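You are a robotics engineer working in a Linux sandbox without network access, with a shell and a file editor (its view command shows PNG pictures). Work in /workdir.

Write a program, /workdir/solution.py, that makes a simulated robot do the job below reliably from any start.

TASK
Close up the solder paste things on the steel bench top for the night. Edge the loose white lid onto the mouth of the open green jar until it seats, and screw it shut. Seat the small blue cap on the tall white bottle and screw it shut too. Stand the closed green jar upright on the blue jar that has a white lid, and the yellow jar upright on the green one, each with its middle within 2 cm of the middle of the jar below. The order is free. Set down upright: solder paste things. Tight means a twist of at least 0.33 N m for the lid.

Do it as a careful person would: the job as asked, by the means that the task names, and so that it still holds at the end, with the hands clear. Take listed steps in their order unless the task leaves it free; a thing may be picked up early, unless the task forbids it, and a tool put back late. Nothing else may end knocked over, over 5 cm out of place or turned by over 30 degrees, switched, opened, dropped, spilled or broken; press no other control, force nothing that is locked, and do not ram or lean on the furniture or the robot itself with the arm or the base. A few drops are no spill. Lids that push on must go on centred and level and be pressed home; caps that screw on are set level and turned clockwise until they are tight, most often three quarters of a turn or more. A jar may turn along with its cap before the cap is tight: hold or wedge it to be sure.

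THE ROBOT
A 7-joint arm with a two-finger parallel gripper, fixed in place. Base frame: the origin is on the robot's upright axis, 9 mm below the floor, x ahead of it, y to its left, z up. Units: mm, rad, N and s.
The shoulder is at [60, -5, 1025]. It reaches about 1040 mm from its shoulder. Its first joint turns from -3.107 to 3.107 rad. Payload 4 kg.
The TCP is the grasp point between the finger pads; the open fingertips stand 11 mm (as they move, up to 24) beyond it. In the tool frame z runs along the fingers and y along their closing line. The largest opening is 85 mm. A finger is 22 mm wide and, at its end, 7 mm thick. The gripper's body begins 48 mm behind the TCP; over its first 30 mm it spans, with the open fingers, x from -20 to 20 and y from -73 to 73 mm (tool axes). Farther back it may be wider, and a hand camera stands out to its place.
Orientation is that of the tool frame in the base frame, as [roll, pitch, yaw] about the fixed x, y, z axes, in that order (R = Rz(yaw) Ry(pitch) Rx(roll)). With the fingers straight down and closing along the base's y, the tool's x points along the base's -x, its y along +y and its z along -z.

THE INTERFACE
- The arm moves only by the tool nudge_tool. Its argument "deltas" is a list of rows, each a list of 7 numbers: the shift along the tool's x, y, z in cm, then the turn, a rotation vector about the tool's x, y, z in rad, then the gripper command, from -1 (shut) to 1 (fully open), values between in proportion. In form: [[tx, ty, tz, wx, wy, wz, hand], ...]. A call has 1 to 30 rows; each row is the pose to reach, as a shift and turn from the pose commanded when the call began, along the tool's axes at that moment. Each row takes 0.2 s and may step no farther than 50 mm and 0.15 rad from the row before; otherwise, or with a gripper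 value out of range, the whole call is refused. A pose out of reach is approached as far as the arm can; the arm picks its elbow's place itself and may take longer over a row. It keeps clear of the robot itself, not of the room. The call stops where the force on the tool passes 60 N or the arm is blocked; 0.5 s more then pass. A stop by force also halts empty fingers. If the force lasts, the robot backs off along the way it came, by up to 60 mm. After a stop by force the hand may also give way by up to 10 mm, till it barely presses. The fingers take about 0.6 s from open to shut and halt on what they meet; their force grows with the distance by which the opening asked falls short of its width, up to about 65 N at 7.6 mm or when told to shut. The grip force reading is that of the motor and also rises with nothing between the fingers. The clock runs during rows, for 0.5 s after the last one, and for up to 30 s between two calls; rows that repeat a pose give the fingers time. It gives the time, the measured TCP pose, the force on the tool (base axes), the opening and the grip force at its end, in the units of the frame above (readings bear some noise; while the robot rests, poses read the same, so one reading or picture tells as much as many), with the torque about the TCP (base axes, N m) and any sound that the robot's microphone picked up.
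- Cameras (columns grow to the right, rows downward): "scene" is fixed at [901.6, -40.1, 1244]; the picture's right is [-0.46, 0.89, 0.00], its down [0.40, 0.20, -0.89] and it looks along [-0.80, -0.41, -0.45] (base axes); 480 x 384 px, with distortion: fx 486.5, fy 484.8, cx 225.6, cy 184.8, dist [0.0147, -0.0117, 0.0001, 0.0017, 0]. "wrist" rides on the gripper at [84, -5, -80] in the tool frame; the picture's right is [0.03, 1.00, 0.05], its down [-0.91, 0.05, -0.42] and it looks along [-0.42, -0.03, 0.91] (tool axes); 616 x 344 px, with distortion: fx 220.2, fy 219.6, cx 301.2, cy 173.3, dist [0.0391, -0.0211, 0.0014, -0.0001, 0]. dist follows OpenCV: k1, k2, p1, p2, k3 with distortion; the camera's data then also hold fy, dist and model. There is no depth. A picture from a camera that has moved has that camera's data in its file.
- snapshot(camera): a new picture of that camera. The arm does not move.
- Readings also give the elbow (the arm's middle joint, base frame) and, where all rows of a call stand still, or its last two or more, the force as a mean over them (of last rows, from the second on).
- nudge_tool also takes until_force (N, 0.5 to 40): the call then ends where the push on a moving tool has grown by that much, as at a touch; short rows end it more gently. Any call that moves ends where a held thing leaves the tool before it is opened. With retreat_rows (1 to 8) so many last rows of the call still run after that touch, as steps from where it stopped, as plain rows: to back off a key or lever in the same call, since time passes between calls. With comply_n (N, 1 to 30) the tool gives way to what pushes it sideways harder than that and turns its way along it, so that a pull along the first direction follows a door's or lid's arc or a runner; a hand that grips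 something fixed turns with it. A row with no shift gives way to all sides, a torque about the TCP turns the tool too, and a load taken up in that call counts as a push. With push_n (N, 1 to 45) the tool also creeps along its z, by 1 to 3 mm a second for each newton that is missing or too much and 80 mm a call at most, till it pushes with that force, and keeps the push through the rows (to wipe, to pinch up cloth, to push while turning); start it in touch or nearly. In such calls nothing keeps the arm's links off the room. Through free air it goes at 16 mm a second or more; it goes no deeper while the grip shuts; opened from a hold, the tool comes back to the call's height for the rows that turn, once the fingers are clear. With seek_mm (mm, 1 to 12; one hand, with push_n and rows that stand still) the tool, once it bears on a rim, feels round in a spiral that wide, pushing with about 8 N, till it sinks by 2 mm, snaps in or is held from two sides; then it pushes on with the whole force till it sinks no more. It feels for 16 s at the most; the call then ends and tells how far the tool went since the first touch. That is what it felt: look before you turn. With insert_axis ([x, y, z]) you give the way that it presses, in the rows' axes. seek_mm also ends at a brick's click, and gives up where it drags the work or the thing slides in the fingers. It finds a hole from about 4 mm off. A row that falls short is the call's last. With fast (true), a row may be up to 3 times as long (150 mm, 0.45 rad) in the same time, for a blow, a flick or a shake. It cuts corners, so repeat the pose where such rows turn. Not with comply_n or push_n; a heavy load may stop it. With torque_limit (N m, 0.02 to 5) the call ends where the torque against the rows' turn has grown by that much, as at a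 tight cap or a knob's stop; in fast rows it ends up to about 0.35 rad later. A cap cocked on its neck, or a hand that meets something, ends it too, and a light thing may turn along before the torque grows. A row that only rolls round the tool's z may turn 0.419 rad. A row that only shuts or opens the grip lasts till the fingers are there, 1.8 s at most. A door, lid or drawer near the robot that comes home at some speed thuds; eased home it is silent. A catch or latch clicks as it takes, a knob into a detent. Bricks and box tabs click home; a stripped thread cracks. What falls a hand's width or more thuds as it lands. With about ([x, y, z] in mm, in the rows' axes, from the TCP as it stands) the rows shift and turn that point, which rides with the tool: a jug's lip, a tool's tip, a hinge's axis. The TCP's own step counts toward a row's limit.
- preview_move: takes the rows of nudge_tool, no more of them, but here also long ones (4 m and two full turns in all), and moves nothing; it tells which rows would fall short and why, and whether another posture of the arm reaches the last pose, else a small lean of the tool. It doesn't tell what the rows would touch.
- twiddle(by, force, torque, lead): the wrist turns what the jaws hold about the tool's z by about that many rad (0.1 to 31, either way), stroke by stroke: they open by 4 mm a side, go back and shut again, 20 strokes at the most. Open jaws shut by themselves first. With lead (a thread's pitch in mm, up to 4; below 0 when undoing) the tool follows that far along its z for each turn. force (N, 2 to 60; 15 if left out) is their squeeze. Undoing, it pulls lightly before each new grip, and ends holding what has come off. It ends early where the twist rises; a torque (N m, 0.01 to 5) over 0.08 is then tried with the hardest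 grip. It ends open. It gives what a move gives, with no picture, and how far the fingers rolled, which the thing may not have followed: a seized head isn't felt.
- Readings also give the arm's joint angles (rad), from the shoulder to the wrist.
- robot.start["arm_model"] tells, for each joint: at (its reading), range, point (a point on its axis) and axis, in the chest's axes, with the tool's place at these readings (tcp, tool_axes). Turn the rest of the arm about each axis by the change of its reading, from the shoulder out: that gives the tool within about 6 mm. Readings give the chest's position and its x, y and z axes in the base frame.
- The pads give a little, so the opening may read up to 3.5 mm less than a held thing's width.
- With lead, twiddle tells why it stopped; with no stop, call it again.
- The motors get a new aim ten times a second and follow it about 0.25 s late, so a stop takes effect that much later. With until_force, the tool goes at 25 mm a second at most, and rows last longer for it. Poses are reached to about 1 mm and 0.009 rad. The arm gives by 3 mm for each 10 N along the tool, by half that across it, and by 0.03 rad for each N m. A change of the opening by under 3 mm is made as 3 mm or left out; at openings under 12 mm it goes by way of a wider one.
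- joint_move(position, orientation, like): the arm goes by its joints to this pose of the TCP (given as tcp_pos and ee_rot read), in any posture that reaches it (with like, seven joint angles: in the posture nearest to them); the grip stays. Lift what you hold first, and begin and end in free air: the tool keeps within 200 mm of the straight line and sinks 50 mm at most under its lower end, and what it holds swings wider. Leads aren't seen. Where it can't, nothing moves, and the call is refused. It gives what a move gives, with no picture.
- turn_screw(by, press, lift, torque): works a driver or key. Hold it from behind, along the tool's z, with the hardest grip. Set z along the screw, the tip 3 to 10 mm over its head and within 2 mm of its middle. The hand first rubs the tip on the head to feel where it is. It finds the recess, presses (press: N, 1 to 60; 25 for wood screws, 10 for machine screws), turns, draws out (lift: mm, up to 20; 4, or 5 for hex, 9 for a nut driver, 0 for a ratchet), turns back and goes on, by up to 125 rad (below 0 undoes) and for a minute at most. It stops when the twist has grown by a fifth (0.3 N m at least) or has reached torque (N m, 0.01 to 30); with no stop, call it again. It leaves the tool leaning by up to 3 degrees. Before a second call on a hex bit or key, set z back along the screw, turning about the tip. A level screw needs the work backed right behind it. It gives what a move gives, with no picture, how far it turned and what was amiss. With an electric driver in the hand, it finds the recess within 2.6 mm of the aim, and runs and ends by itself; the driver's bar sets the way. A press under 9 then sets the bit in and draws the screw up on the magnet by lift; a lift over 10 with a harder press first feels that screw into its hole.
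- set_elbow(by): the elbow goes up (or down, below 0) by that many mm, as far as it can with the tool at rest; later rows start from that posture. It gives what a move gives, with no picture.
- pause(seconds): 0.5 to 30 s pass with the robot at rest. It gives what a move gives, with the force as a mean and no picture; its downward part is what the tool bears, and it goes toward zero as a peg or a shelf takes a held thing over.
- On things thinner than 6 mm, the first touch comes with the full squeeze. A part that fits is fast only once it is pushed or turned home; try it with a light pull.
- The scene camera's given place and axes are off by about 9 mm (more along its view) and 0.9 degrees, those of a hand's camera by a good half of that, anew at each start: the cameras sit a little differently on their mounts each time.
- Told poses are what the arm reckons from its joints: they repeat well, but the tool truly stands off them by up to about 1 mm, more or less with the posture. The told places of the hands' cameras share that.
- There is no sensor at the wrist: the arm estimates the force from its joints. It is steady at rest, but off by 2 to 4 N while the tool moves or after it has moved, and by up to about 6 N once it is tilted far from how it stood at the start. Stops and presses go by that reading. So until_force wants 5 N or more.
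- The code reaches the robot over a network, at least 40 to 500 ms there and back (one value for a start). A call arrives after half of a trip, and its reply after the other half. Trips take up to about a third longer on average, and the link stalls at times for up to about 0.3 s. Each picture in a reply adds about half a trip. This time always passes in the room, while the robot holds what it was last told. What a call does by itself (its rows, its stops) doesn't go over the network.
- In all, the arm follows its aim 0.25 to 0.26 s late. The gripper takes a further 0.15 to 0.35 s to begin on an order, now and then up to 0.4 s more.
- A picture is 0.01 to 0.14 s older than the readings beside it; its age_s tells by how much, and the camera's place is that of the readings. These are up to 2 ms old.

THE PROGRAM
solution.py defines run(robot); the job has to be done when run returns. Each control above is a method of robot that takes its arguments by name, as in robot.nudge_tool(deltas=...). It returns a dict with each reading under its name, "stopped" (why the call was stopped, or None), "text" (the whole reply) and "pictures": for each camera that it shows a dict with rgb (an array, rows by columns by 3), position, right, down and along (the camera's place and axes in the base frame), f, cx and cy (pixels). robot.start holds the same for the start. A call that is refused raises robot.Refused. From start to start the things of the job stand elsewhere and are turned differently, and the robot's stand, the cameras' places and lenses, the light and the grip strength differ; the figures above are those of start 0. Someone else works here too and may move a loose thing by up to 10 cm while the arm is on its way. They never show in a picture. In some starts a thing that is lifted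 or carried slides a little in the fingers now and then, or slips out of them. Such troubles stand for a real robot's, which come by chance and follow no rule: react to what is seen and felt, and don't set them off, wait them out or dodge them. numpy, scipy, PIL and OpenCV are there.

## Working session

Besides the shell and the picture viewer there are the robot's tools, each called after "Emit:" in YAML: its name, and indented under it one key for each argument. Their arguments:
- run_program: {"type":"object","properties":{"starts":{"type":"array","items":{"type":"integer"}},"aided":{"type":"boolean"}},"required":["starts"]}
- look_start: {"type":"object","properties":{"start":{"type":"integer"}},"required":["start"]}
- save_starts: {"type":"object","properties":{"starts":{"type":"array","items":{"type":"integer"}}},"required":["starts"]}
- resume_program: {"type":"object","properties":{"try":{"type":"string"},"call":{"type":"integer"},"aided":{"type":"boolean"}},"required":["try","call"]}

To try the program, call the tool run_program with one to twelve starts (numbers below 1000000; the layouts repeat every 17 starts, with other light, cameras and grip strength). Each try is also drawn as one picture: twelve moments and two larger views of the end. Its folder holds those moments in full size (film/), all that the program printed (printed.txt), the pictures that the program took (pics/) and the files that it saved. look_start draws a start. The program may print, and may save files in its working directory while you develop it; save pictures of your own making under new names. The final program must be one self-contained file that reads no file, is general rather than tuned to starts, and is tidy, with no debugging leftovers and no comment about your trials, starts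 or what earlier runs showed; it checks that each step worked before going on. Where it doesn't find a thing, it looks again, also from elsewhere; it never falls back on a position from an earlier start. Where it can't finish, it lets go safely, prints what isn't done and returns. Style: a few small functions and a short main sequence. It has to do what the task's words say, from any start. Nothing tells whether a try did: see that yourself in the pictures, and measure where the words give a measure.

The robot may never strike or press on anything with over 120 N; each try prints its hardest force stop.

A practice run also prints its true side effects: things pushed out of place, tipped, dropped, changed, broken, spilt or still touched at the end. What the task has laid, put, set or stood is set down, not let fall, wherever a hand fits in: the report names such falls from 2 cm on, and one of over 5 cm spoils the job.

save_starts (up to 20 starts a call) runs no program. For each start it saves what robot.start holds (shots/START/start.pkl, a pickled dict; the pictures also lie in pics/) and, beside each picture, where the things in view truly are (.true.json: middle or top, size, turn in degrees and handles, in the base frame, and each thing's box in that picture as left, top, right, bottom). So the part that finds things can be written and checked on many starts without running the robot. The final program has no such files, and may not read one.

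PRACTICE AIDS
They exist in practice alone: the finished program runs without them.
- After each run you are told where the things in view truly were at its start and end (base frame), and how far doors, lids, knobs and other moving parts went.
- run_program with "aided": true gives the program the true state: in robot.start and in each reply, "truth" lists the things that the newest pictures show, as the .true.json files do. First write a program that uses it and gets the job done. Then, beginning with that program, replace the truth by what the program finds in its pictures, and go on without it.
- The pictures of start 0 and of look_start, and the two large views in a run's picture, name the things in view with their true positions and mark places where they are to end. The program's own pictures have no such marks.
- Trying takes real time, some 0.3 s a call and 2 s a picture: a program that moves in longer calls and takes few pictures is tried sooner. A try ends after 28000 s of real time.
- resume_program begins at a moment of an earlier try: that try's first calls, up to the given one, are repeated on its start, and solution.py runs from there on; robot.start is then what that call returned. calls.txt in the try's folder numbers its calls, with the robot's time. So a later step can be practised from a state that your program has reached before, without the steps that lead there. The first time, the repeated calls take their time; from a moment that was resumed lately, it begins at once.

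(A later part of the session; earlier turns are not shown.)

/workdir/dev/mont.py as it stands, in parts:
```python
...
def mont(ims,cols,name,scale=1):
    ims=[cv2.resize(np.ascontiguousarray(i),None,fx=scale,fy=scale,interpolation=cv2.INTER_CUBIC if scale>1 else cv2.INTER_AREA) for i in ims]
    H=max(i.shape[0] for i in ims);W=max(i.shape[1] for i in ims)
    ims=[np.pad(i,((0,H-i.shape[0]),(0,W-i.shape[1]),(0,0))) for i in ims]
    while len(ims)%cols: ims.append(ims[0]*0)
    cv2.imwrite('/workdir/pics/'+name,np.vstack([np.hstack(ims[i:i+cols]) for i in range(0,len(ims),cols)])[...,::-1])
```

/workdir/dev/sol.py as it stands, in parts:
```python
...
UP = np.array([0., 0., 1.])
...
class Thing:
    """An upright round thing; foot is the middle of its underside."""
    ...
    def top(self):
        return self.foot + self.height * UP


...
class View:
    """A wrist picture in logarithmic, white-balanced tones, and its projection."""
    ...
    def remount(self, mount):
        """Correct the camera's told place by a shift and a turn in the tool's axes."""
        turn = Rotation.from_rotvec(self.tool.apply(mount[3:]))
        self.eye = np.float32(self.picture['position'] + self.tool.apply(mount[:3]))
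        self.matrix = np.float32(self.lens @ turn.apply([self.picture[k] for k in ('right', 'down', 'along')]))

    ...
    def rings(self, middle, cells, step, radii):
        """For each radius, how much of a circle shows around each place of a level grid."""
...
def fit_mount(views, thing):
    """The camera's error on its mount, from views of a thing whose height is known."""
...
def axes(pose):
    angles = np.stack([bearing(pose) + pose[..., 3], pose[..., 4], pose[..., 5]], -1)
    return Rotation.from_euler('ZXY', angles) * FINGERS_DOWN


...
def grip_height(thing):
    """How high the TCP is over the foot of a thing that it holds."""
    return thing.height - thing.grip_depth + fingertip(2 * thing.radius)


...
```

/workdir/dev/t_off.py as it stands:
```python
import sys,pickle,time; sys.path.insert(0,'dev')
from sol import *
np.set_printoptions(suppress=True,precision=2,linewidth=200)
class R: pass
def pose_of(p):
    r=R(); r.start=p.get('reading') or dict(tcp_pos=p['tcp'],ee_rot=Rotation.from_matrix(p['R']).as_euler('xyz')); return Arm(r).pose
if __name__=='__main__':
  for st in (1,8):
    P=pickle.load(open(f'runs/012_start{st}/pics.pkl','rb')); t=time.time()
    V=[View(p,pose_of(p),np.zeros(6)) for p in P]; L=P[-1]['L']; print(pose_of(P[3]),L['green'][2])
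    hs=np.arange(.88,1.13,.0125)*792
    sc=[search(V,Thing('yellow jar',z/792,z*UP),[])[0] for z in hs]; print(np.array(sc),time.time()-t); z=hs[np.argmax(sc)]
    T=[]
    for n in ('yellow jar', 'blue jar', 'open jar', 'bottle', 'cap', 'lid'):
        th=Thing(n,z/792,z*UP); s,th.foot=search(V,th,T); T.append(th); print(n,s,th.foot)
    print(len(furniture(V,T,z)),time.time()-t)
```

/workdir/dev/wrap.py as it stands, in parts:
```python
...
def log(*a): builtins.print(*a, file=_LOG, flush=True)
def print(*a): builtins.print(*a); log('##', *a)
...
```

```bash
cd /workdir && for s in 20 32 30 28; do grep "close>seat 4" runs/016_start$s/log.txt | cut -c1-330; done; for s in 30 17 22 12; do echo == $s; grep "TRUE\|Trouble\|mount\|held thing\|thud" runs/016_start$s/log.txt | awk '!(/TRUE/ && /tilt [01] rel \[ ?-?[01]\.[0-9 ] +-?[01]\.[0-9 ] (1[3-7]|4[6-9])/)' | cut -c1-160 | head -32; done
```

```text
t208 close>seat 4 234.8 -375.1 1050.7 | -1.24 0.002 -0.002 F -2.1 -2.1 7.5 Tz -0.02 w 40.9 g 57.2 q7 -0.87  the tool went since the first touch: [0.4, 0.5, 0.0]
t201 close>seat 4 410.4 -498.1 1050.1 | -1.24 0.007 -0.003 F 2.0 -2.4 7.8 Tz 0.06 w 40.8 g 94.2 q7 -0.95  the tool went since the first touch: [-1.5, 0.0, 0.2]
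t361 close>seat 4 25.9 -599.5 1092.2 | -1.26 0.002 0.000 F 1.9 2.1 8.2 Tz 0.08 w 42.2 g 46.0 q7 -1.22  the tool went since the first touch: [0.9, -1.1, -0.1]
t440 close>seat 4 23.9 -597.3 1093.5 | -1.22 0.007 -0.007 F 1.4 -2.8 9.1 Tz 0.26 w 41.6 g 45.2 q7 -1.18  the tool went since the first touch: [0.1, 1.1, 0.1]
t517 close>seat 4 24.4 -597.3 1092.6 | -1.25 0.006 -0.002 F 1.8 0.1 10.2 Tz 0.06 w 42.2 g 45.8 q7 -1.21  the tool went since the first touch: [1.1, -0.5, -0.1]
t1188 close>seat 4 264.5 -534.3 943.7 | -1.26 0.002 -0.017 F 1.0 -1.4 1.6 Tz 0.21 w 59.5 g 45.8 q7 -1.08 stopped in row 4: it sank and bears again, or is held from t the tool went since the first touch: [0.9, 3.1, -8.8]
t373 close>seat 4 351.8 -418.8 1062.5 | -1.25 -0.000 -0.004 F -1.4 -0.2 -0.8 Tz -0.14 w 41.2 g 67.8 q7 -1.26 stopped in row 4: it sank and bears again, or is held from t the tool went since the first touch: [4.2, -0.2, -16.1]
== 30
   mount [ 1.38 -0.01  2.05] [-7.85 -3.46 -4.43] [0.23 0.57 0.27 0.18 0.62 0.64 0.35 0.24 0.2  0.29 0.23]
t184 close>seat>locate>look_down_on>travel>move 20 115.3 -425.1 966.5 | -2.46 -0.002 -0.005 F 2.0 0.1 0.0 Tz 0.06 w 0.0 g 16.2 q7 -2.01 stopped in row 5: the he
## Trouble: the arm was stopped on its way: stopped in row 5: the held thing left the tool; the commanded pose is now the measured one.
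   TRUE 27 lid [ 109. -320.  865.] tilt 180 rel [123.3  41.4  69.3]
   TRUE 50 lid [ 109. -320.  906.] tilt 180 rel [-1.   0.5 12.4]
   TRUE 51 lid [ 111. -594. 1114.] tilt 180 rel [-1.3 -0.2 11.9]
   TRUE 52 lid [  26. -599. 1094.] tilt 180 rel [-1.  -0.1 11.9]
   TRUE 53 lid [  27. -599. 1081.] tilt 180 rel [-1.2  0.2 11.2]
## Trouble: the cap did not seat.
   TRUE 54 lid [ 187. -392.  892.] tilt 180 rel [-1.1  0.3 11.3]
   TRUE 55 lid [ 186. -392.  865.] tilt 180 rel [-0.9 -0.1 11.9]
   TRUE 59 lid [ 186. -392.  905.] tilt 179 rel [-0.1 -0.5 13.5]
   TRUE 62 lid [  24. -597. 1081.] tilt 179 rel [-0.3  0.3 12.5]
## Trouble: the cap did not seat.
   TRUE 69 lid [ 110. -591. 1112.] tilt 180 rel [ 0.4  0.4 13.7]
   TRUE 70 lid [  24. -597. 1095.] tilt 180 rel [-0.7  0.3 11.3]
## Trouble: the cap did not seat.
t528 free_hand>set_down>travel>move 21 174.6 -398.2 919.8 | -2.65 -0.000 -0.005 F 1.3 -0.1 1.4 Tz 0.17 w 1.3 g 3.0 q7 -2.50 stopped in row 20: the held thing le
   TRUE 72 lid [ 151. -388.  875.] tilt 90 rel [111.7  -0.7  99.6]
## Trouble: the cap was not found.
   TRUE 175 te jar [ 280. -646.  920.] tilt 0 rel [20.2  0.2 41.6]
   TRUE 176 te jar [ 256. -528.  914.] tilt 0 rel [19.7 -0.2 41.1]
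   TRUE 177 te jar [ 264. -537.  892.] tilt 0 rel [19.3  0.7 41.2]
   TRUE 184 lid [ 263. -536.  929.] tilt 0 rel [ 2.  -0.3 14.7]
   TRUE 188 te jar [ 262. -532.  892.] tilt 0 rel [84.3  5.  98.6]
   TRUE 188 lid [ 262. -532.  926.] tilt 0 rel [84.3  5.3 64.6]
t1385 stack>pick>move 2 261.7 -532.4 972.9 | -2.75 0.002 0.005 F 0.4 -0.3 0.2 Tz 0.29 w 19.5 g 0.2 q7 -2.38 stopped in row 2: the held thing left the tool; the 
   TRUE 191 te jar [ 279. -549.  892.] tilt 0 rel [-23.5   1.3  81. ]
   TRUE 191 lid [ 279. -549.  926.] tilt 0 rel [-23.7   1.2  47. ]
## Trouble: the green jar is not in the fingers.
== 17
   mount [ 4.44 -5.88  1.72] [1.05 3.2  0.49] [0.27 0.19 0.19 0.11 0.24 0.26 0.05 0.14 0.12 0.16 0.05]
   TRUE 27 lid [  94. -611.  999.] tilt 0 rel [ 0.2  0.4 10.2]
   TRUE 28 lid [  17. -586.  979.] tilt 1 rel [-0.3 -0.4  6.1]
   TRUE 29 lid [  17. -585.  943.] tilt 0 rel [-0.2  0.3  5.9]
## Trouble: the cap did not seat.
   TRUE 30 lid [ 260. -363.  812.] tilt 1 rel [-0.  -0.  -4.4]
   TRUE 31 lid [ 260. -364.  785.] tilt 1 rel [ 0.2 -0.2 -4. ]
   TRUE 32 lid [ 260. -364.  768.] tilt 0 rel [79.1 -5.4 71.9]
   TRUE 36 lid [  93. -610. 1004.] tilt 1 rel [-1.1 -0.2  5.7]
## Trouble: the cap did not seat.
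   TRUE 39 lid [ 261. -363.  801.] tilt 1 rel [-0.5  0.1  5.6]
   TRUE 40 lid [ 262. -364.  775.] tilt 1 rel [-1.5 -0.   6. ]
   TRUE 52 te jar [ 425. -537.  792.] tilt 0 rel [-66.   44.7  84.3]
## Trouble: the open jar has moved.
   TRUE 76 te jar [ 454. -522.  794.] tilt 7 rel [26.6 31.1 64.2]
t533 close>set_down>travel>move 2 419.6 -519.4 863.3 | 2.75 0.003 0.448 F -0.1 -0.6 -0.4 Tz -0.2 w 0.0 g 40.0 q7 2.08 stopped in row 1: the held thing left the 
## Trouble: the arm was stopped on its way: stopped in row 1: the held thing left the tool; the commanded pose is now the measured one.
   TRUE 77 te jar [ 457. -523.  792.] tilt 0 rel [101.9 -30.7 175.5]
t636 close>pick>move 2 453.8 -510.6 862.8 | 2.74 -0.001 0.454 F -0.1 -3.0 -0.7 Tz -0.03 w 35.9 g 0.0 q7 1.88 stopped in row 2: the held thing left the tool; the
   TRUE 100 te jar [ 456. -517.  792.] tilt 0 rel [25.   0.4 66.6]
## Trouble: the open jar is not in the fingers.
   TRUE 105 te jar [ 452. -504.  820.] tilt 0 rel [18.3 -0.1 38.8]
   TRUE 106 te jar [ 408. -455.  815.] tilt 1 rel [18.5 -0.1 37.5]
   TRUE 107 te jar [ 398. -460.  792.] tilt 0 rel [18.6 -0.1 37.8]
   TRUE 112 lid [ 341. -514.  875.] tilt 1 rel [ 0.   0.1 12.6]
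   TRUE 113 lid [ 398. -460.  847.] tilt 1 rel [ 0.5 -0.1 12.3]
   TRUE 114 lid [ 399. -461.  825.] tilt 1 rel [ 0.  -0.6 12. ]
   TRUE 115 te jar [ 401. -462.  792.] tilt 0 rel [-0.4 -0.4 43.6]
   TRUE 120 te jar [ 396. -458.  792.] tilt 0 rel [79.7 -4.  99.7]
   TRUE 120 lid [ 396. -458.  822.] tilt 0 rel [79.7 -4.  69.7]
   TRUE 124 te jar [ 509. -363.  887.] tilt 0 rel [ 0.  -0.6 44.6]
   TRUE 125 te jar [ 429. -358.  889.] tilt 0 rel [ 0.8  0.3 44.7]
== 22
   mount [ 2.91 -2.22  0.11] [ 1.27 -2.04 -5.04] [0.32 0.2  0.25 0.14 1.33 0.65 0.01 0.29 0.2  0.35 0.21]
   TRUE 32 bottle [ -20. -558.  867.] tilt 0 rel [  0.4   0.9 104.7]
   TRUE 34 te jar [ 247. -610.  805.] tilt 0 rel [ 46.3 -39.7  75. ]
## Trouble: the open jar has moved.
   TRUE 58 te jar [ 248. -610.  836.] tilt 0 rel [-0.4 -0.2 44.3]
   TRUE 59 te jar [ 246. -555.  830.] tilt 0 rel [-0.3  0.2 43.5]
   TRUE 60 te jar [ 246. -554.  805.] tilt 0 rel [ 0.3 -0.8 43.6]
   TRUE 71 te jar [ 246. -550.  805.] tilt 0 rel [83.4 -5.  98.6]
   TRUE 71 lid [ 246. -550.  835.] tilt 0 rel [83.3 -5.  68.6]
   TRUE 76 te jar [ 314. -457.  903.] tilt 1 rel [ 0.8 -0.4 45.9]
t840 stack>pick>move 2 436.5 -435.8 882.7 | -1.25 0.004 0.002 F 0.6 0.0 -0.6 Tz 0.02 w 41.4 g 0.0 q7 -1.52 stopped in row 2: the held thing left the tool; the c
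   TRUE 82 te jar [ 439. -436.  805.] tilt 0 rel [-0.9 -2.  77.7]
   TRUE 82 lid [ 439. -436.  835.] tilt 0 rel [-1.  -2.1 47.7]
## Trouble: the yellow jar is not in the fingers.
   TRUE 89 te jar [ 315. -458.  950.] tilt 0 rel [ 0.4 -0.1 45.8]
== 12
   mount [ 1.96 -1.83 -5.5 ] [-8.54 -0.41 -2.74] [0.3  0.1  0.23 0.18 7.02 0.52 0.08 0.13 0.14 0.08 0.26 0.44]
   TRUE 23 te jar [ 433. -228.  868.] tilt 0 rel [-44.5 -32.   39.6]
   TRUE 37 lid [ 451.  106. 1159.] tilt 26 rel [ 0.7 -0.1 14.7]
   TRUE 38 lid [ 520.   59. 1163.] tilt 26 rel [ 0.5 -0.3 10. ]
   TRUE 39 lid [ 464.   -5. 1165.] tilt 26 rel [ 0.5 -0.8  7.6]
   TRUE 40 lid [ 518.  -71. 1166.] tilt 26 rel [ 1.1 -0.   7.7]
   TRUE 41 lid [ 448. -117. 1165.] tilt 25 rel [ 1.1 -0.1  7.8]
   TRUE 42 lid [ 483. -194. 1165.] tilt 26 rel [0.3 0.1 8.1]
   TRUE 43 lid [ 402. -219. 1166.] tilt 26 rel [ 0.2 -0.2  7.4]
   TRUE 44 lid [ 415. -303. 1165.] tilt 26 rel [ 1.  -0.3  7.8]
   TRUE 45 lid [ 329. -306. 1165.] tilt 26 rel [1.  0.1 8.3]
   TRUE 46 lid [ 319. -390. 1165.] tilt 26 rel [ 0.7 -0.7  8.1]
   TRUE 47 lid [ 236. -368. 1165.] tilt 26 rel [0.8 0.1 8.1]
   TRUE 48 lid [ 202. -446. 1166.] tilt 26 rel [ 1.  -0.1  7.4]
   TRUE 49 lid [ 130. -402. 1165.] tilt 25 rel [0.7 0.  7.5]
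   TRUE 50 lid [  76. -468. 1165.] tilt 26 rel [0.5 0.2 8. ]
   TRUE 51 lid [  17. -406. 1166.] tilt 25 rel [0.5 0.2 7.4]
   TRUE 52 lid [ -53. -455. 1165.] tilt 26 rel [ 0.8 -0.5  7.9]
   TRUE 53 lid [ -92. -379. 1166.] tilt 26 rel [ 1.  -0.2  7.4]
   TRUE 54 lid [-173. -406. 1165.] tilt 26 rel [ 1.  -0.1  7.7]
   TRUE 55 lid [-189. -322. 1165.] tilt 26 rel [ 1.  -0.2  8.1]
   TRUE 56 lid [ 451. -149.  953.] tilt 1 rel [0.9 0.  7.5]
   TRUE 57 lid [ 432. -230.  935.] tilt 0 rel [ 1.1 -0.1  5. ]
   TRUE 58 lid [ 432. -230.  913.] tilt 1 rel [1.1 0.1 5.7]
## Trouble: the lid turns without getting tight.
   TRUE 65 te jar [ 447. -349.  868.] tilt 0 rel [-497.7 -359.9  163.7]
## Trouble: the lid was not found.
## Trouble: the lid was not found.
## Trouble: the lid was not found.
## Trouble: the lid was not found.
```

```bash
cd /workdir && grep -B9 -m1 "held thing" runs/016_start23/log.txt | grep -v "TRUE\|pic" | cut -c1-200; echo; grep -B5 "held thing" runs/016_start30/log.txt | grep -v "TRUE\|pic\|##" | cut -c1-140; echo;  grep -B4 "held thing" runs/016_start17/log.txt | grep -v "TRUE\|pic\|##" | cut -c1-140; echo; grep "screw" runs/016_start12/log.txt | awk '{t=substr($1,2)+0; if (t>380) print}' | grep -v "settle" | head -24 | cut -c1-190
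```

```text
   pinpoint [ 375.2 -487.8  947.6] [-0.4  0.   0. ] err [-0.2  0.2  3.6]
t534 stack>locate>look_down_on>travel>move 6 378.6 -485.2 990.1 | 2.74 0.004 0.002 F 0.0 5.3 -0.2 Tz 0.07 w 8.0 g 0.6 q7 2.60 stopped in row 1: the held thing left the tool; the commande

t184 close>seat>locate>look_down_on>travel>move 20 115.3 -425.1 966.5 | -2.46 -0.002 -0.005 F 2.0 0.1 0.0 Tz 0.06 w 0.0 g 16.2 q7 -2.01 stop
--
t519 free_hand>move 2 23.9 -599.1 1116.3 | -1.24 0.000 -0.001 F -0.7 0.0 2.3 Tz 0.04 w 42.2 g 45.7 q7 -1.21 
t523 free_hand>set_down>travel>move 5 31.4 -478.6 1117.4 | -1.24 0.002 -0.001 F 2.0 -1.0 1.9 Tz 0.03 w 42.2 g 46.0 q7 -1.18 
t528 free_hand>set_down>travel>move 21 174.6 -398.2 919.8 | -2.65 -0.000 -0.005 F 1.3 -0.1 1.4 Tz 0.17 w 1.3 g 3.0 q7 -2.50 stopped in row 2
--
   pinpoint [ 261.6 -532.1  933.5] [ 0.  -0.4  0. ] err [-0.4 -0.5  3.5]

t533 close>set_down>travel>move 2 419.6 -519.4 863.3 | 2.75 0.003 0.448 F -0.1 -0.6 -0.4 Tz -0.2 w 0.0 g 40.0 q7 2.08 stopped in row 1: the 
--
   pinpoint [ 457.4  -523.6   824.96] [-0.8 -0.8  0. ] err [-0.4  -1.4  -0.04]

t417 close>screw>regrip>press 8 432.4 -228.9 918.4 | -1.26 -0.000 0.007 F 1.5 0.1 9.2 Tz 0.02 w 57.7 g 72.4 q7 -1.46 
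t419 close>screw>regrip>grip 1 432.4 -228.9 918.4 | -1.26 -0.000 0.007 F 1.7 1.9 2.0 Tz 0.04 w 71.9 g 0.1 q7 -1.46 
t420 close>screw>regrip>move 1 431.4 -228.5 917.9 | -1.25 -0.005 -0.004 F 4.5 0.8 -0.7 Tz 0.08 w 71.9 g 1.1 q7 -1.46 
t428 close>screw>regrip>grip 1 432.6 -228.2 919.0 | -1.25 0.006 -0.003 F 0.1 2.3 1.2 Tz -0.05 w 59.5 g 74.5 q7 -1.46 
t431 close>screw>stroke>press 8 432.5 -228.3 918.8 | -1.25 0.004 0.004 F -1.6 1.4 22.3 Tz 0.05 w 59.5 g 74.4 q7 -1.45 
t434 close>screw>stroke 8 435.7 -227.3 918.5 | -2.74 0.002 0.014 F 4.1 4.0 20.6 Tz 0.23 w 59.5 g 75.3 q7 -2.72 
t436 close>screw>regrip>press 8 435.3 -226.8 918.7 | -2.74 0.006 0.014 F 1.1 0.6 7.1 Tz 0.03 w 59.5 g 74.2 q7 -2.72 
t438 close>screw>regrip>grip 1 434.9 -226.5 918.7 | -2.74 0.007 0.014 F 1.4 -0.5 -0.8 Tz -0.04 w 71.9 g 0.0 q7 -2.72 
t441 close>screw>regrip>move 11 435.8 -226.5 918.7 | -1.25 -0.004 0.009 F -0.6 2.1 0.0 Tz -0.11 w 71.9 g 0.1 q7 -1.40 
t448 close>screw>regrip>grip 1 435.8 -226.5 918.8 | -1.26 -0.006 0.009 F 0.9 1.1 3.5 Tz -0.13 w 52.1 g 75.8 q7 -1.40 
t450 close>screw>stroke>press 8 435.9 -227.0 918.6 | -1.25 -0.002 0.021 F 2.1 1.5 22.1 Tz -0.09 w 52.1 g 75.9 q7 -1.38 
t453 close>screw>stroke 8 438.2 -227.7 918.4 | -2.74 -0.006 0.014 F 4.5 -0.1 18.9 Tz 0.07 w 52.1 g 75.2 q7 -2.67 
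t455 close>screw>regrip>press 8 438.0 -227.6 918.4 | -2.75 -0.005 0.012 F 2.8 2.6 7.9 Tz -0.04 w 52.1 g 75.4 q7 -2.67 
t457 close>screw>regrip>grip 1 438.0 -227.6 918.4 | -2.75 -0.005 0.012 F 1.6 0.1 -1.3 Tz 0.0 w 72.5 g 0.2 q7 -2.67 
t460 close>screw>regrip>move 11 437.1 -226.6 918.1 | -1.25 -0.006 0.007 F -0.7 0.4 0.0 Tz 0.07 w 72.5 g 0.0 q7 -1.35 
t469 close>screw>regrip>grip 1 438.8 -227.6 919.2 | -1.25 0.009 0.000 F 1.1 0.8 4.1 Tz -0.09 w 52.4 g 74.8 q7 -1.36 
t472 close>screw>stroke>press 8 438.8 -227.6 919.1 | -1.25 0.011 -0.002 F 1.3 -0.6 20.0 Tz -0.04 w 52.4 g 76.0 q7 -1.36 
t474 close>screw>stroke 8 438.2 -228.3 919.2 | -2.74 0.011 0.011 F 0.3 -0.9 21.6 Tz 0.04 w 52.4 g 75.4 q7 -2.64 
t477 close>screw>twist_under>regrip>press 8 437.5 -227.3 919.2 | -2.75 0.011 0.009 F -0.6 -0.7 8.1 Tz -0.03 w 52.4 g 75.1 q7 -2.65 
t479 close>screw>twist_under>regrip>grip 1 437.5 -227.2 919.1 | -2.75 0.011 0.009 F 0.5 -0.9 0.3 Tz -0.11 w 71.6 g 0.1 q7 -2.65 
t482 close>screw>twist_under>regrip>move 11 436.9 -227.8 918.3 | -1.24 -0.009 0.004 F 0.2 1.9 0.8 Tz 0.0 w 71.6 g 0.0 q7 -1.31 
t492 close>screw>twist_under>regrip>grip 1 437.7 -227.9 918.5 | -1.25 0.002 -0.003 F -1.2 1.1 3.3 Tz 0.0 w 52.4 g 75.5 q7 -1.32 
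t494 close>screw>twist_under>press 8 437.6 -228.1 918.5 | -1.25 0.004 0.002 F -2.3 -0.8 29.5 Tz 0.04 w 52.4 g 76.0 q7 -1.32 
t495 close>screw>twist_under 1 437.7 -228.2 918.5 | -1.25 0.002 0.002 F -1.6 -1.6 28.0 Tz 0.0 w 52.4 g 75.3 q7 -1.32 
```

```bash
cd /workdir && grep -v "travel>move\| pic \|search yellow\|settle" runs/016_start28/log.txt | head -34 | cut -c1-170; echo; grep "twist_under" runs/016_start20/log.txt | grep -v "regrip\|pic" | tail -30 | cut -d' ' -f1,4-17 | awk 'NR%10<=3 || NR%10>=6 && NR%2==0'; grep -B8 "11 mm" runs/016_start27/log.txt | grep -v " pic \|TRUE"| cut -c1-220 | head -8
```

```text
t12 take_stock>sweep>swing 0 399.4 207.5 1171.6 | 1.57 -0.449 0.004 F 0.3 0.5 0.1 Tz -0.22 w 85.2 g 0.0 q7 1.60 
   search blue jar 0.95 [667.5    7.5  815.76] err [ 14.5   -5.5  -11.99]
   search open jar 0.92 [ 727.5  -290.    815.76] err [ 10.5 -13.  -15.6]
   search bottle 0.90 [ 350.   -435.    815.76] err [  0.   -18.   -18.24]
   search cap 0.93 [ 467.5  -190.    815.76] 
   search lid 0.95 [ 605.   -245.    815.76] 
   pinpoint [667.5    7.5  893.01] [-11.6  -0.8   0. ] err [  2.9   -6.3  -11.99]
   pinpoint [667.5    7.5  893.01] [-10.   0.   0.] err [  4.5   -5.5  -11.99]
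   pinpoint [667.5    7.5  893.01] None 
   pinpoint [667.5    7.5  893.01] [-16.4  10.4   0. ] err [ -1.9    4.9  -11.99]
## Trouble: the blue jar is not where it was seen.
t119 free_hand>let_go>grip 1 667.7 7.7 942.4 | -1.75 0.004 -0.002 F -1.8 0.6 1.1 Tz -0.11 w 85.2 g 0.0 q7 -1.58 
t120 free_hand>let_go>move 2 667.6 7.7 981.5 | -1.75 0.006 -0.004 F -0.3 0.3 0.1 Tz -0.12 w 85.2 g 0.0 q7 -1.59 
t121 free_hand>let_go>grip 1 667.6 8.0 980.5 | -1.75 0.004 -0.002 F -0.3 0.5 0.5 Tz -0.15 w 85.2 g 0.0 q7 -1.59 
t127 take_stock>sweep>swing 0 445.0 106.0 1172.2 | -1.57 0.447 -0.002 F 0.0 0.1 0.0 Tz -0.08 w 85.2 g 0.3 q7 -1.53 
   search blue jar 0.93 [655.    17.5  815.76] err [  2.     4.5  -11.99]
   search open jar 0.91 [ 722.5  -272.5   815.76] err [  5.5   4.5 -15.6]
   search bottle 0.87 [ 357.5  -417.5   815.76] err [  7.5   -0.5  -18.24]
   search cap 0.94 [ 467.5  -175.    815.76] 
   search lid 0.97 [ 597.5  -232.5   815.76] 
   pinpoint [655.    17.5  893.01] [-5.6  0.   0. ] err [ -3.6    4.5  -11.99]
   pinpoint [655.    17.5  893.01] [  2.4 -10.4   0. ] err [  4.4   -5.9  -11.99]
   pinpoint [655.    17.5  893.01] [-8.  -8.8  0. ] err [ -6.    -4.3  -11.99]
   pinpoint [655.    17.5  893.01] [-4.4  0.8  0. ] err [ -2.4    5.3  -11.99]
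t234 take_stock>grip 1 654.7 16.9 943.2 | -1.74 -0.000 -0.001 F -0.8 2.4 1.1 Tz -0.08 w 0.0 g 54.2 q7 -1.18 
t234 take_stock>move 1 651.5 11.3 942.9 | -1.74 -0.001 0.000 F -0.5 3.4 1.7 Tz -0.13 w 0.0 g 54.4 q7 -1.17 
t236 take_stock>move 2 651.8 11.9 932.7 | -1.74 -0.001 0.000 F -1.1 2.7 2.6 Tz -0.15 w 0.0 g 57.6 q7 -1.17 stopped in row 1: the force on the tool changed by as much a
t237 take_stock>move 1 651.8 10.9 942.9 | -1.75 0.002 -0.002 F -0.1 0.7 -0.1 Tz -0.13 w 0.0 g 54.7 q7 -1.18 
t239 take_stock>grip 1 651.7 10.7 942.8 | -1.75 0.002 -0.002 F 0.3 1.1 0.0 Tz -0.16 w 85.2 g 0.1 q7 -1.18 
   mount [  2.61  -1.76 -16.04] [ 4.68  1.87 -1.85] [0.02 0.16 0.12 0.18 0.13 0.12 0.1  0.24]
   search blue jar 0.94 [652.5   15.   830.09] err [-0.5  2.   3.7]
   search open jar 0.90 [ 717.5  -275.    830.09] err [0.5  2.   0.03]
   search bottle 0.81 [ 350.   -415.    830.09] err [ 0.    2.   -0.29]
   search cap 0.94 [ 462.5  -177.5   830.09] err [-0.5   0.5  -0.06]

t739 569.8 -289.5 904.3 | -1.25 0.000 0.000 F -1.4 -0.1 42.8 Tz -0.02 w
t740 569.8 -289.5 904.2 | -1.25 0.002 -0.002 F -1.6 0.3 48.6 Tz -0.09 w
t741 569.8 -289.5 904.2 | -1.25 0.002 -0.002 F -1.6 0.2 50.4 Tz -0.11 w
t744 571.2 -290.8 903.9 | -1.65 0.002 0.000 F -0.6 0.0 54.9 Tz 0.26 w
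t746 570.7 -291.0 903.9 | -1.71 0.002 0.000 F -0.8 -1.2 55.0 Tz 0.3 w
t748 570.5 -291.2 903.9 | -1.77 0.002 0.000 F -0.2 -0.3 55.1 Tz 0.45 w
t766 567.5 -289.6 905.0 | -1.25 0.004 0.000 F 0.6 -0.3 43.4 Tz -0.14 w
t768 567.6 -289.7 904.9 | -1.25 -0.002 0.000 F -0.7 0.7 48.0 Tz -0.07 w
t768 567.6 -289.7 904.9 | -1.25 -0.004 -0.000 F -1.2 1.2 51.2 Tz -0.16 w
t772 567.5 -291.9 904.4 | -1.65 -0.002 -0.002 F -1.3 -0.7 52.9 Tz 0.36 w
t774 567.3 -292.1 904.3 | -1.72 -0.007 0.000 F -1.1 -0.8 55.2 Tz 0.25 w
t776 566.9 -292.3 904.4 | -1.77 -0.006 0.000 F -1.2 -1.0 55.7 Tz 0.3 w
t793 565.1 -290.3 904.4 | -1.25 -0.004 0.000 F -0.3 -1.0 43.8 Tz 0.3 w
t794 565.1 -290.3 904.4 | -1.25 -0.004 0.000 F -1.5 -0.1 48.5 Tz 0.28 w
t795 565.1 -290.3 904.4 | -1.25 -0.004 0.000 F -2.1 0.3 51.0 Tz 0.22 w
t798 565.5 -291.8 903.9 | -1.66 -0.000 -0.005 F 0.4 -0.6 53.3 Tz 0.39 w
t800 565.4 -291.9 903.9 | -1.72 0.001 -0.005 F 0.6 -0.2 54.8 Tz 0.45 w
t802 565.4 -292.0 903.9 | -1.78 0.001 -0.003 F 0.7 0.0 54.9 Tz 0.28 w
t512 stack>locate>look_down_on>travel>move 13 639.4 -70.2 1134.1 | 1.37 -0.000 -0.003 F -3.0 2.3 0.4 Tz 0.03 w 85.2 g 0.1 q7 1.36 
   pinpoint [ 658.8    -2.1  1069.79] [ 9.2 -4.4  0. ] err [-1.   -0.5   3.79]
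t514 stack>locate>look_down_on>travel>move 2 639.6 -71.2 1133.8 | 1.23 -0.005 0.004 F -1.0 1.5 1.3 Tz -0.01 w 84.8 g 0.0 q7 1.23 
   pinpoint [ 668.     -6.5  1069.79] [0.4 0.  0. ] err [-0.6  -0.5   3.79]
## Trouble: the yellow jar stands 11 mm off the middle.
--
t558 stack>locate>look_down_on>travel>move 13 639.2 -70.9 1133.8 | 1.36 0.002 0.000 F -2.8 0.4 -1.3 Tz 0.02 w 84.8 g 0.0 q7 1.36 
   pinpoint [ 658.8    -2.5  1069.79] [-9.2  6.4  0. ] err [-0.4  -0.1   3.79]
```

```bash
cd /workdir && grep "pinpoint" runs/016_start28/log.txt | sed -n 9,16p; for s in 20 21 30 27 19 32 23 17 25 12 22; do echo "== $s $(grep mount runs/016_start$s/log.txt | cut -c9-90)"; grep -B1 "pinpoint" runs/016_start$s/log.txt | grep -v "^--" | grep -o "err \[.*" | tail -n +5 | tr -d '[]err' | awk '{printf "%.1f ", sqrt($1*$1+$2*$2)}'; echo; done; cat > dev/t_mount.py <<'E'
from t_off import *
import glob
for st in (28,20,21,30,27,19,32,23,17,25,12,22):
    P=pickle.load(open(f'runs/016_start{st}/pics.pkl','rb'))['pics']
    print(st,'f',round(P[0]['f']),P[0]['rgb'].shape,len(P), axes(pose_of(P[0])).inv().apply(P[0]['position']-pose_of(P[0])[:3]), axes(pose_of(P[0])).inv().apply(P[0]['along']))
E
PYTHONPATH=dev python3 dev/t_mount.py
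```

```text
   pinpoint [ 462.5  -177.5   852.94] [0.8 1.6 0. ] err [ 0.3   2.1  -0.06]
   pinpoint [ 463.3  -175.9   852.94] [ 2.4 -1.6  0. ] err [ 2.7   0.5  -0.06]
   pinpoint [ 350.   -415.   1039.71] None 
   pinpoint [ 350.   -415.   1039.71] [-2.4 -3.6  0. ] err [-2.4  -1.6  -0.29]
   pinpoint [ 500.7  -182.6   865.72] [2. 4. 0.] err [ 1.7   1.4  12.72]
   pinpoint [ 502.7  -178.6   865.72] [-6.8 -0.4  0. ] err [-5.1   1.   12.72]
   pinpoint [ 502.7  -178.6   865.72] [0. 0. 0.] err [ 1.7   1.4  12.72]
   pinpoint [ 502.7  -178.6   865.72] [-6.8 -0.4  0. ] err [-5.1   1.   12.72]
== 20  [ 3.46  3.5  -6.6 ] [-3.2  -4.52 -4.62] [0.08 0.22 0.25 0.22 0.13 0.04 0.04 0.05 
0.8 0.2 1.2 0.5 0.2 0.6 1.7 1.2 0.1 0.4 0.9 1.3 0.5 1.0 0.6 0.9 0.5 0.4 0.6 
== 21  [-4.6  -4.58 -2.51] [ 2.97  0.72 -2.92] [0.2  0.37 0.1  0.05 0.32 0.03 0.21 0.2  
0.3 0.8 0.7 0.6 0.7 0.3 0.3 1.5 0.4 0.7 0.4 0.6 0.8 0.3 0.7 0.2 
== 30  [ 1.38 -0.01  2.05] [-7.85 -3.46 -4.43] [0.23 0.57 0.27 0.18 0.62 0.64 0.35 0.24 
0.6 0.7 1.0 1.3 0.2 0.3 0.7 0.8 0.2 0.8 0.4 0.9 0.6 0.6 0.6 0.2 0.4 0.6 0.2 0.4 0.4 0.5 0.2 0.9 0.9 0.4 0.7 
== 27  [-3.13 -0.58  2.21] [ 1.3  -1.97 -7.58] [0.27 0.24 0.31 0.26 0.21 0.09 0.1  0.04 
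3.3 1.1 1.1 0.8 0.8 0.4 0.8 0.5 1.4 0.6 0.4 0.4 0.2 1.1 0.8 0.8 1.8 0.5 0.4 0.5 0.5 1.9 0.2 0.9 
== 19  [5.74 2.55 1.01] [ 1.45 -5.73 -2.99] [0.19 0.15 0.22 0.17 0.22 0.19 0.27 0.02 0.3
0.5 1.7 0.6 0.6 0.3 0.9 0.8 2.0 0.2 0.4 0.5 0.9 0.1 1.0 0.9 0.6 
== 32  [ 4.54 -1.13 -0.99] [-5.1  -8.97 10.37] [0.31 0.33 0.31 0.17 0.03 0.19 0.15 0.62 
0.4 0.4 1.3 0.8 0.9 1.1 0.1 0.9 0.7 0.7 0.7 0.9 1.0 0.1 0.5 0.6 0.6 0.3 
== 23  [2.87 1.93 2.34] [-3.47 12.14  9.87] [0.1  0.08 0.11 0.09 0.49 0.11 0.28 0.06 0.3
0.7 0.3 1.2 0.1 0.3 1.2 0.4 0.7 0.3 0.3 
== 17  [ 4.44 -5.88  1.72] [1.05 3.2  0.49] [0.27 0.19 0.19 0.11 0.24 0.26 0.05 0.14 0.1
0.5 0.5 0.7 0.2 0.3 0.4 0.2 0.2 0.2 0.0 1.0 1.2 0.7 1.5 1.5 0.3 0.8 0.5 0.5 0.3 0.5 0.2 0.4 0.4 0.7 0.5 0.1 0.2 
== 25  [5.15 0.4  0.78] [-13.9   -4.76   2.35] [0.24 0.35 0.04 0.05 0.55 0.07 0.05 0.07 
0.8 0.6 1.3 2.3 1.1 1.6 1.6 2.6 1.1 0.8 1.4 1.1 1.5 1.9 0.9 0.9 
== 12  [ 1.96 -1.83 -5.5 ] [-8.54 -0.41 -2.74] [0.3  0.1  0.23 0.18 7.02 0.52 0.08 0.13 
0.6 0.5 0.3 1.4 0.2 1.0 
== 22  [ 2.91 -2.22  0.11] [ 1.27 -2.04 -5.04] [0.32 0.2  0.25 0.14 1.33 0.65 0.01 0.29 
0.9 0.5 0.4 0.9 1.1 0.5 1.0 0.4 0.6 0.1 0.5 1.0 0.5 0.2 0.9 0.5 0.9 0.4 0.1 Traceback (most recent call last):
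  File "/workdir/dev/t_mount.py", line 1, in <module>
    from t_off import *
  File "/workdir/dev/t_off.py", line 2, in <module>
    from sol import *
  File "/workdir/dev/sol.py", line 8, in <module>
    import cv2
ModuleNotFoundError: No module named 'cv2'
```

```bash
cd /workdir && cat > dev/t_mount.py <<'E'
import sys; sys.path.insert(0,'dev')
from t_off import *
import re
M={}
for st in (28,20,21,30,27,19,32,23,17,25,12,22):
    P=pickle.load(open(f'runs/016_start{st}/pics.pkl','rb'))['pics']
    i=[k for k,p in enumerate(P) if p['tag'].startswith('take_stock')][-1]+1
    L=open(f'runs/016_start{st}/log.txt').read()
    l=[l for l in L.split('\n') if 'take_stock>move 2' in l and 'stopped' in l][-1].split(); top=np.array(l[3:6],float)-24*UP
    V=[View(p,pose_of(p),np.zeros(6)) for p in P[i-4:i]+P[i-23:i-4]]
    s=top[2]/867; jar=Thing('blue jar',s,top-75*s*UP)
    print(st,'f',round(P[0]['f']),P[0]['rgb'].shape,len(P), axes(pose_of(P[0])).inv().apply(P[0]['position']-pose_of(P[0])[:3]))
    for it in range(3):
        m,mis=fit_mount(V,jar)
        for v in V: v.remount(m)
        if it!=1: print('   ',m[:3],m[3:]*1000,mis[:4],len(mis))
    M[st]=m
    keep=[dict(p,idx=k) for k,p in enumerate(P) if 'sweep' not in p['tag'] and k>=i]
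    pickle.dump(dict(pics=keep,mount=m,scale=s,bench=top[2]-75*s),open(f'dev/close_{st}.pkl','wb'))
E
python3 dev/t_mount.py
```

```text
28 f 189 (344, 616, 3) 93 [ 75.74   0.41 -72.41]
    [  3.79  -1.66 -15.49] [ 3.86 -0.05 -0.77] [0.16 0.12 0.18 0.07] 7
    [  5.51  -2.79 -15.28] [2.86 0.61 2.14] [0.06 0.01 0.02 0.03] 11
20 f 225 (344, 616, 3) 96 [ 83.93   3.61 -80.27]
    [ 3.69  3.58 -6.8 ] [-2.59 -5.19 -5.42] [0.2  0.41 0.1  0.11] 11
    [ 3.52  3.63 -7.17] [-2.13 -3.5  -5.27] [0.07 0.24 0.11 0.12] 11
21 f 137 (344, 616, 3) 64 [ 80.3    3.77 -73.72]
    [-4.66 -4.64 -2.32] [ 2.68  0.67 -2.34] [0.26 0.23 0.17 0.08] 13
    [-4.71 -4.56 -2.38] [ 2.72  0.77 -2.86] [0.28 0.44 0.01 0.02] 13
30 f 193 (344, 616, 3) 209 [ 84.56   5.88 -79.18]
    [0.86 0.17 2.76] [-6.63 -3.38 -4.42] [0.15 0.41 0.3  0.23] 11
    [ 1.22 -0.03  2.43] [-7.77 -3.8  -4.13] [0.21 0.64 0.23 0.28] 11
27 f 177 (344, 616, 3) 76 [ 73.51  -2.3  -73.71]
    [-2.81 -0.67  1.9 ] [ 1.53 -2.52 -8.12] [0.02 0.19 0.26 0.22] 11
    [-2.9  -0.61  1.79] [ 1.48 -2.36 -7.94] [0.25 0.36 0.29 0.23] 11
19 f 134 (344, 616, 3) 63 [ 79.03  -5.72 -74.5 ]
    [5.43 2.68 1.23] [ 2.03 -5.17 -2.54] [0.3  0.25 0.28 0.18] 12
    [5.58 2.38 1.17] [ 0.87 -5.55 -2.87] [0.26 0.14 0.2  0.14] 12
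32 f 166 (344, 616, 3) 570 [ 77.68  -0.57 -74.78]
    [ 4.64 -1.14 -1.31] [-5.36 -8.42  9.49] [0.21 0.35 0.14 0.15] 11
    [ 4.75 -1.28 -1.3 ] [-4.92 -8.65  8.69] [0.1  0.27 0.09 0.11] 11
23 f 199 (344, 616, 3) 452 [ 80.71   0.5  -79.04]
    [2.85 2.12 2.4 ] [-3.26 11.7  10.42] [0.12 0.12 0.26 0.18] 10
    [2.91 2.11 2.21] [-3.51 11.83 10.93] [0.03 0.01 0.01 0.01] 10
17 f 165 (344, 616, 3) 136 [ 75.     1.22 -73.71]
    [ 4.47 -5.81  1.8 ] [1.43 2.76 0.66] [0.27 0.19 0.18 0.1 ] 11
    [ 4.29 -5.91  1.57] [1.23 3.69 0.25] [0.19 0.13 0.24 0.16] 11
25 f 183 (344, 616, 3) 63 [ 82.55  -6.28 -76.46]
    [5.26 0.25 0.68] [-14.24  -5.33   2.42] [0.18 0.31 0.11 0.07] 13
    [5.22 0.23 0.6 ] [-13.91  -4.9    2.07] [0.23 0.37 0.12 0.08] 13
12 f 144 (344, 616, 3) 464 [ 77.99  -4.29 -75.02]
    [ 1.86 -1.88 -5.21] [-8.46 -0.89 -3.43] [0.34 0.37 0.09 0.1 ] 12
    [ 1.77 -1.88 -5.2 ] [-7.96 -0.57 -3.01] [0.36 0.18 0.26 0.15] 12
22 f 191 (344, 616, 3) 91 [ 80.55  -3.55 -73.61]
    [ 3.28 -2.13  0.17] [-0.66 -4.37 -2.04] [0.11 0.12 0.32 0.21] 10
    [ 3.1  -2.2  -0.14] [ 1.32 -2.02 -5.49] [0.24 0.31 0.24 0.06] 11
```

```bash
cd /workdir && cat dev/mont.py && cat > dev/t_held0.py <<'E'
import sys; sys.path.insert(0,'dev')
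from t_off import *
from mont import mont
ims=[]
for st,idx in ((17,28),(17,30),(28,73),(12,57),(20,73),(20,66),(20,85),(20,93),(30,27),(30,72),(23,52),(32,70)):
    D=pickle.load(open(f'dev/close_{st}.pkl','rb'))
    p=min(D['pics'],key=lambda p:abs(p['idx']-idx)); print(st,p['idx'],p['tag']); ims.append(p['rgb'])
mont(ims,3,'held0',.8)
E
python3 dev/t_held0.py; ls pics | grep held
```

```text
import cv2,numpy as np
def mont(ims,cols,name,scale=1):
    ims=[cv2.resize(np.ascontiguousarray(i),None,fx=scale,fy=scale,interpolation=cv2.INTER_CUBIC if scale>1 else cv2.INTER_AREA) for i in ims]
    H=max(i.shape[0] for i in ims);W=max(i.shape[1] for i in ims)
    ims=[np.pad(i,((0,H-i.shape[0]),(0,W-i.shape[1]),(0,0))) for i in ims]
    while len(ims)%cols: ims.append(ims[0]*0)
    cv2.imwrite('/workdir/pics/'+name,np.vstack([np.hstack(ims[i:i+cols]) for i in range(0,len(ims),cols)])[...,::-1])
17 28 close>seat>look
17 30 free_hand>set_down>look
28 73 free_hand>set_down>look
12 57 close>seat>look
20 73 close>seat>look
20 66 close>set_down>look
20 85 stack>set_down>look
20 93 stack>set_down>look
30 27 close>pick>locate>look_down_on>look
30 72 close>pick>locate>look_down_on>look
23 52 stack>pick>locate>look_down_on>look
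32 70 stack>locate>look_down_on>lookTraceback (most recent call last):
  File "/workdir/dev/t_held0.py", line 8, in <module>
    mont(ims,3,'held0',.8)
    ~~~~^^^^^^^^^^^^^^^^^^
  File "/workdir/dev/mont.py", line 7, in mont
    cv2.imwrite('/workdir/pics/'+name,np.vstack([np.hstack(ims[i:i+cols]) for i in range(0,len(ims),cols)])[...,::-1])
    ~~~~~~~~~~~^^^^^^^^^^^^^^^^^^^^^^^^^^^^^^^^^^^^^^^^^^^^^^^^^^^^^^^^^^^^^^^^^^^^^^^^^^^^^^^^^^^^^^^^^^^^^^^^^^^^^^^
cv2.error: OpenCV(4.12.0) /io/opencv/modules/imgcodecs/src/loadsave.cpp:1051: error: (-2:Unspecified error) could not find a writer for the specified extension in function 'imwrite_'
```

```bash
cd /workdir && sed -i "s/'held0'/'held0.png'/" dev/t_held0.py && python3 dev/t_held0.py >/dev/null
```

```text
(no output)
```

View /workdir/pics/held0.png

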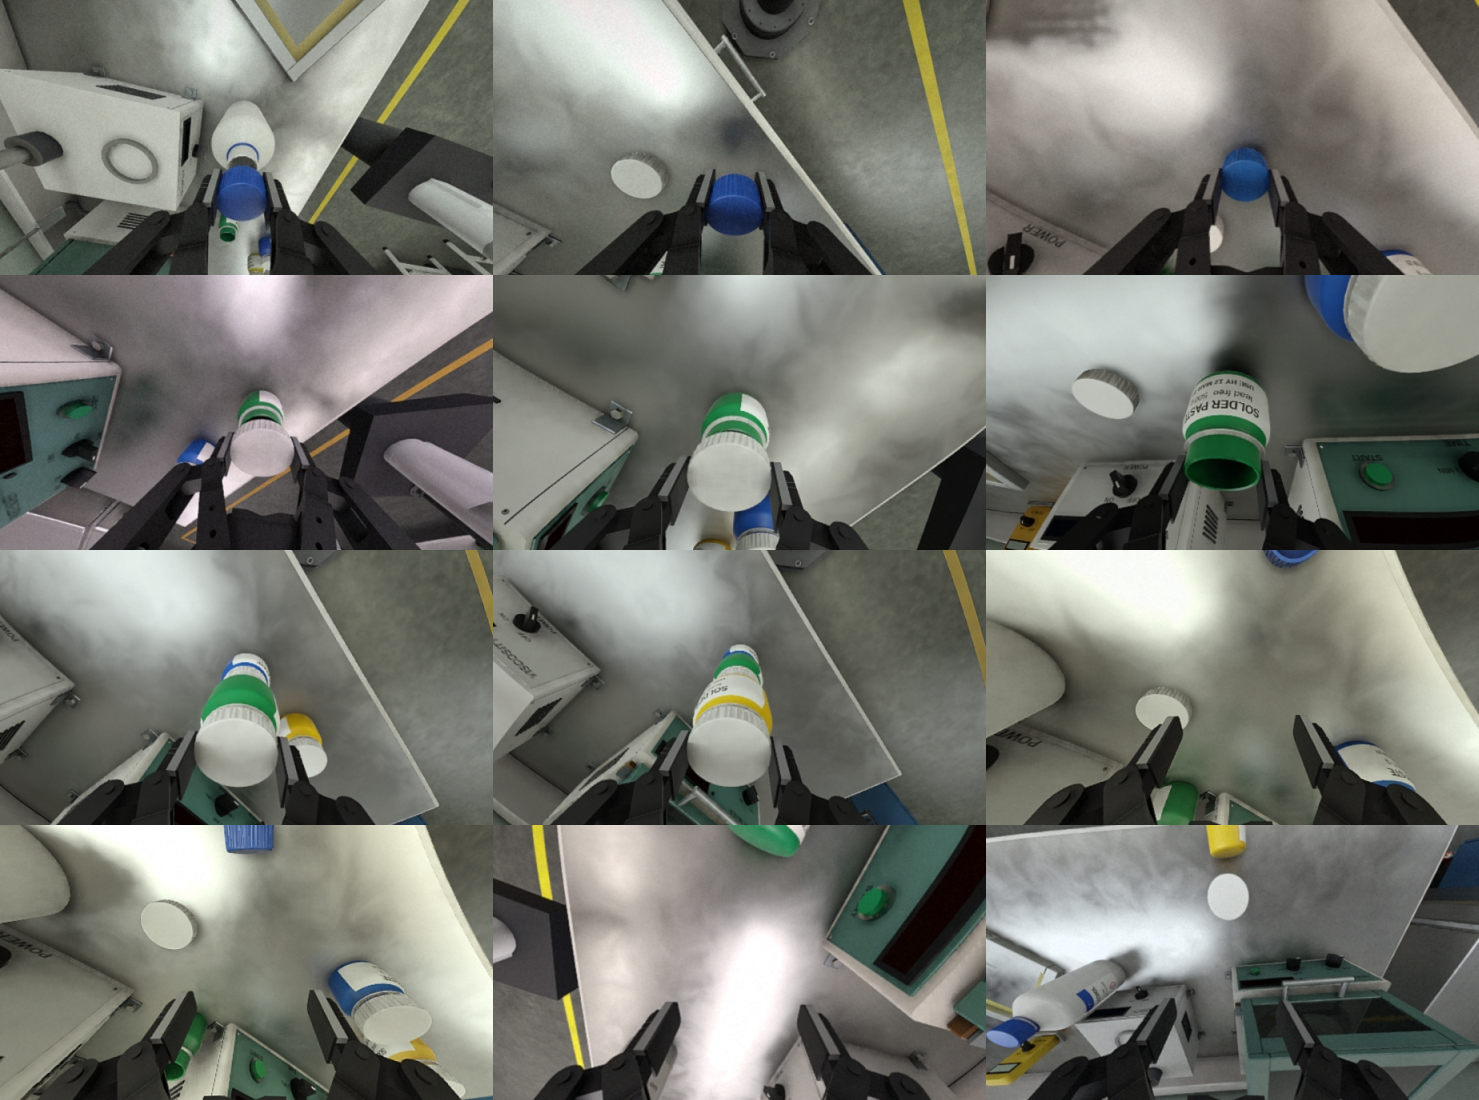

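```bash
cd /workdir && cat > dev/t_held.py <<'E'
import sys; sys.path.insert(0,'dev')
from t_off import *
def held_top(view, top, radius):
    best=(0,None)
    cells,step,near=80,.5,12
    for rise in np.arange(-14,22,1.):
        sc=view.rings(top+rise*UP,cells,step,[radius])[0][cells-near:cells+near+1,cells-near:cells+near+1]
        _,s,_,(c,r)=cv2.minMaxLoc(sc)
        if s>best[0]: best=(s,top+[step*(c-near),step*(r-near),rise])
    return best
if __name__=='__main__':
  for st in (28,20,21,30,27,19,32,23,17,25,12,22):
    D=pickle.load(open(f'dev/close_{st}.pkl','rb')); s=D['scale']; out=[]
    for p in D['pics']:
        if p['reading']['grasp_force']<10 or p['reading']['grip_width']<30 or not p['tag'].endswith(('seat>look','set_down>look')): continue
        pose=pose_of(p); T=[t for t in p['truth'] if t['name'] in('lid','solder paste jar') and np.linalg.norm(np.r_[t['centre'][:2],t['foot_top_z'][1]]-pose[:3])<28]
        if not T: continue
        t=max(T,key=lambda t:t['foot_top_z'][1]); true=np.r_[t['centre'][:2],t['foot_top_z'][1]]
        if t['tilt']>5: continue
        name='open jar' if t['name']!='lid' else 'cap' if t['size'][2]>18 else 'lid'
        th=Thing(name,s,[0,0,0]); top=pose[:3]+(th.height-grip_height(th))*UP
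        v=View(p,pose,D['mount']); v.clear[:]=1
        sc,est=held_top(v,top,th.radius)
        e=axes(pose).inv().apply(est-true)
        out.append('%s%+.0f:%.2f(%.0f,%.0f,%.0f)'%(name[0],(true-top)[2],sc,*e))
    print(st,*out[::2])
E
time python3 dev/t_held.py
```

```text
28 c-12:0.49(-0,1,2) c-13:0.51(0,0,1)
20 c+0:0.49(-0,-0,0) c+1:0.46(-1,0,2) c+0:0.50(-4,-0,3) o-0:0.64(-4,-0,5) l+0:0.47(-1,0,0) l-0:0.46(0,-0,-0) l+1:0.45(0,0,-1)
21 c-0:0.51(-2,0,2) o-0:0.52(-4,-1,4) l+1:0.49(-0,0,-0) l+0:0.49(1,-1,-3) l+0:0.42(1,-0,-2)
30 o-0:0.47(-2,-0,1) l+1:0.36(0,1,1) l+1:0.39(-1,-1,2) l+0:0.43(-1,-1,2)
27 c+1:0.49(-4,0,4) l+1:0.39(-2,1,2) l-0:0.46(-1,1,2) l-1:0.44(0,1,1)
19 c-0:0.49(0,0,-0) l-1:0.53(-0,0,-1) l+0:0.52(1,-1,-2) l+1:0.47(1,0,-1)
32 c+1:0.43(-3,0,2) c+1:0.44(0,0,0) c-0:0.46(-0,-0,-0) o-0:0.56(-4,0,4) l+1:0.45(-0,-1,-0) l+1:0.45(1,-0,-2)
23 c+1:0.46(-1,-0,1) o-0:0.61(-6,-0,6) l+0:0.43(1,-0,-1)
17 c+10:0.44(-1,0,2) c+20:0.47(-1,-0,1) c+9:0.43(-4,-0,3) c+10:0.43(-0,-1,1) c+1:0.44(-2,-0,2) o+2:0.47(-5,0,6) l+5:0.37(-1,-0,2) l+1:0.39(-1,-0,1) l+0:0.34(0,0,0)
25 c+1:0.42(-1,1,1) o+1:0.53(-5,1,5) l-1:0.34(-1,-0,0) l+1:0.47(-0,1,0) l+2:0.43(-0,1,1)
12 c-1:0.41(1,-0,-1) l+10:0.47(-0,0,0)
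22 c+1:0.47(-1,-0,2) o-0:0.66(-5,0,5) l+1:0.49(1,-0,-0) l+1:0.53(-2,1,1) l+1:0.51(1,0,-0)
real	0m26.809s
user	0m26.811s
sys	0m0.296s
```

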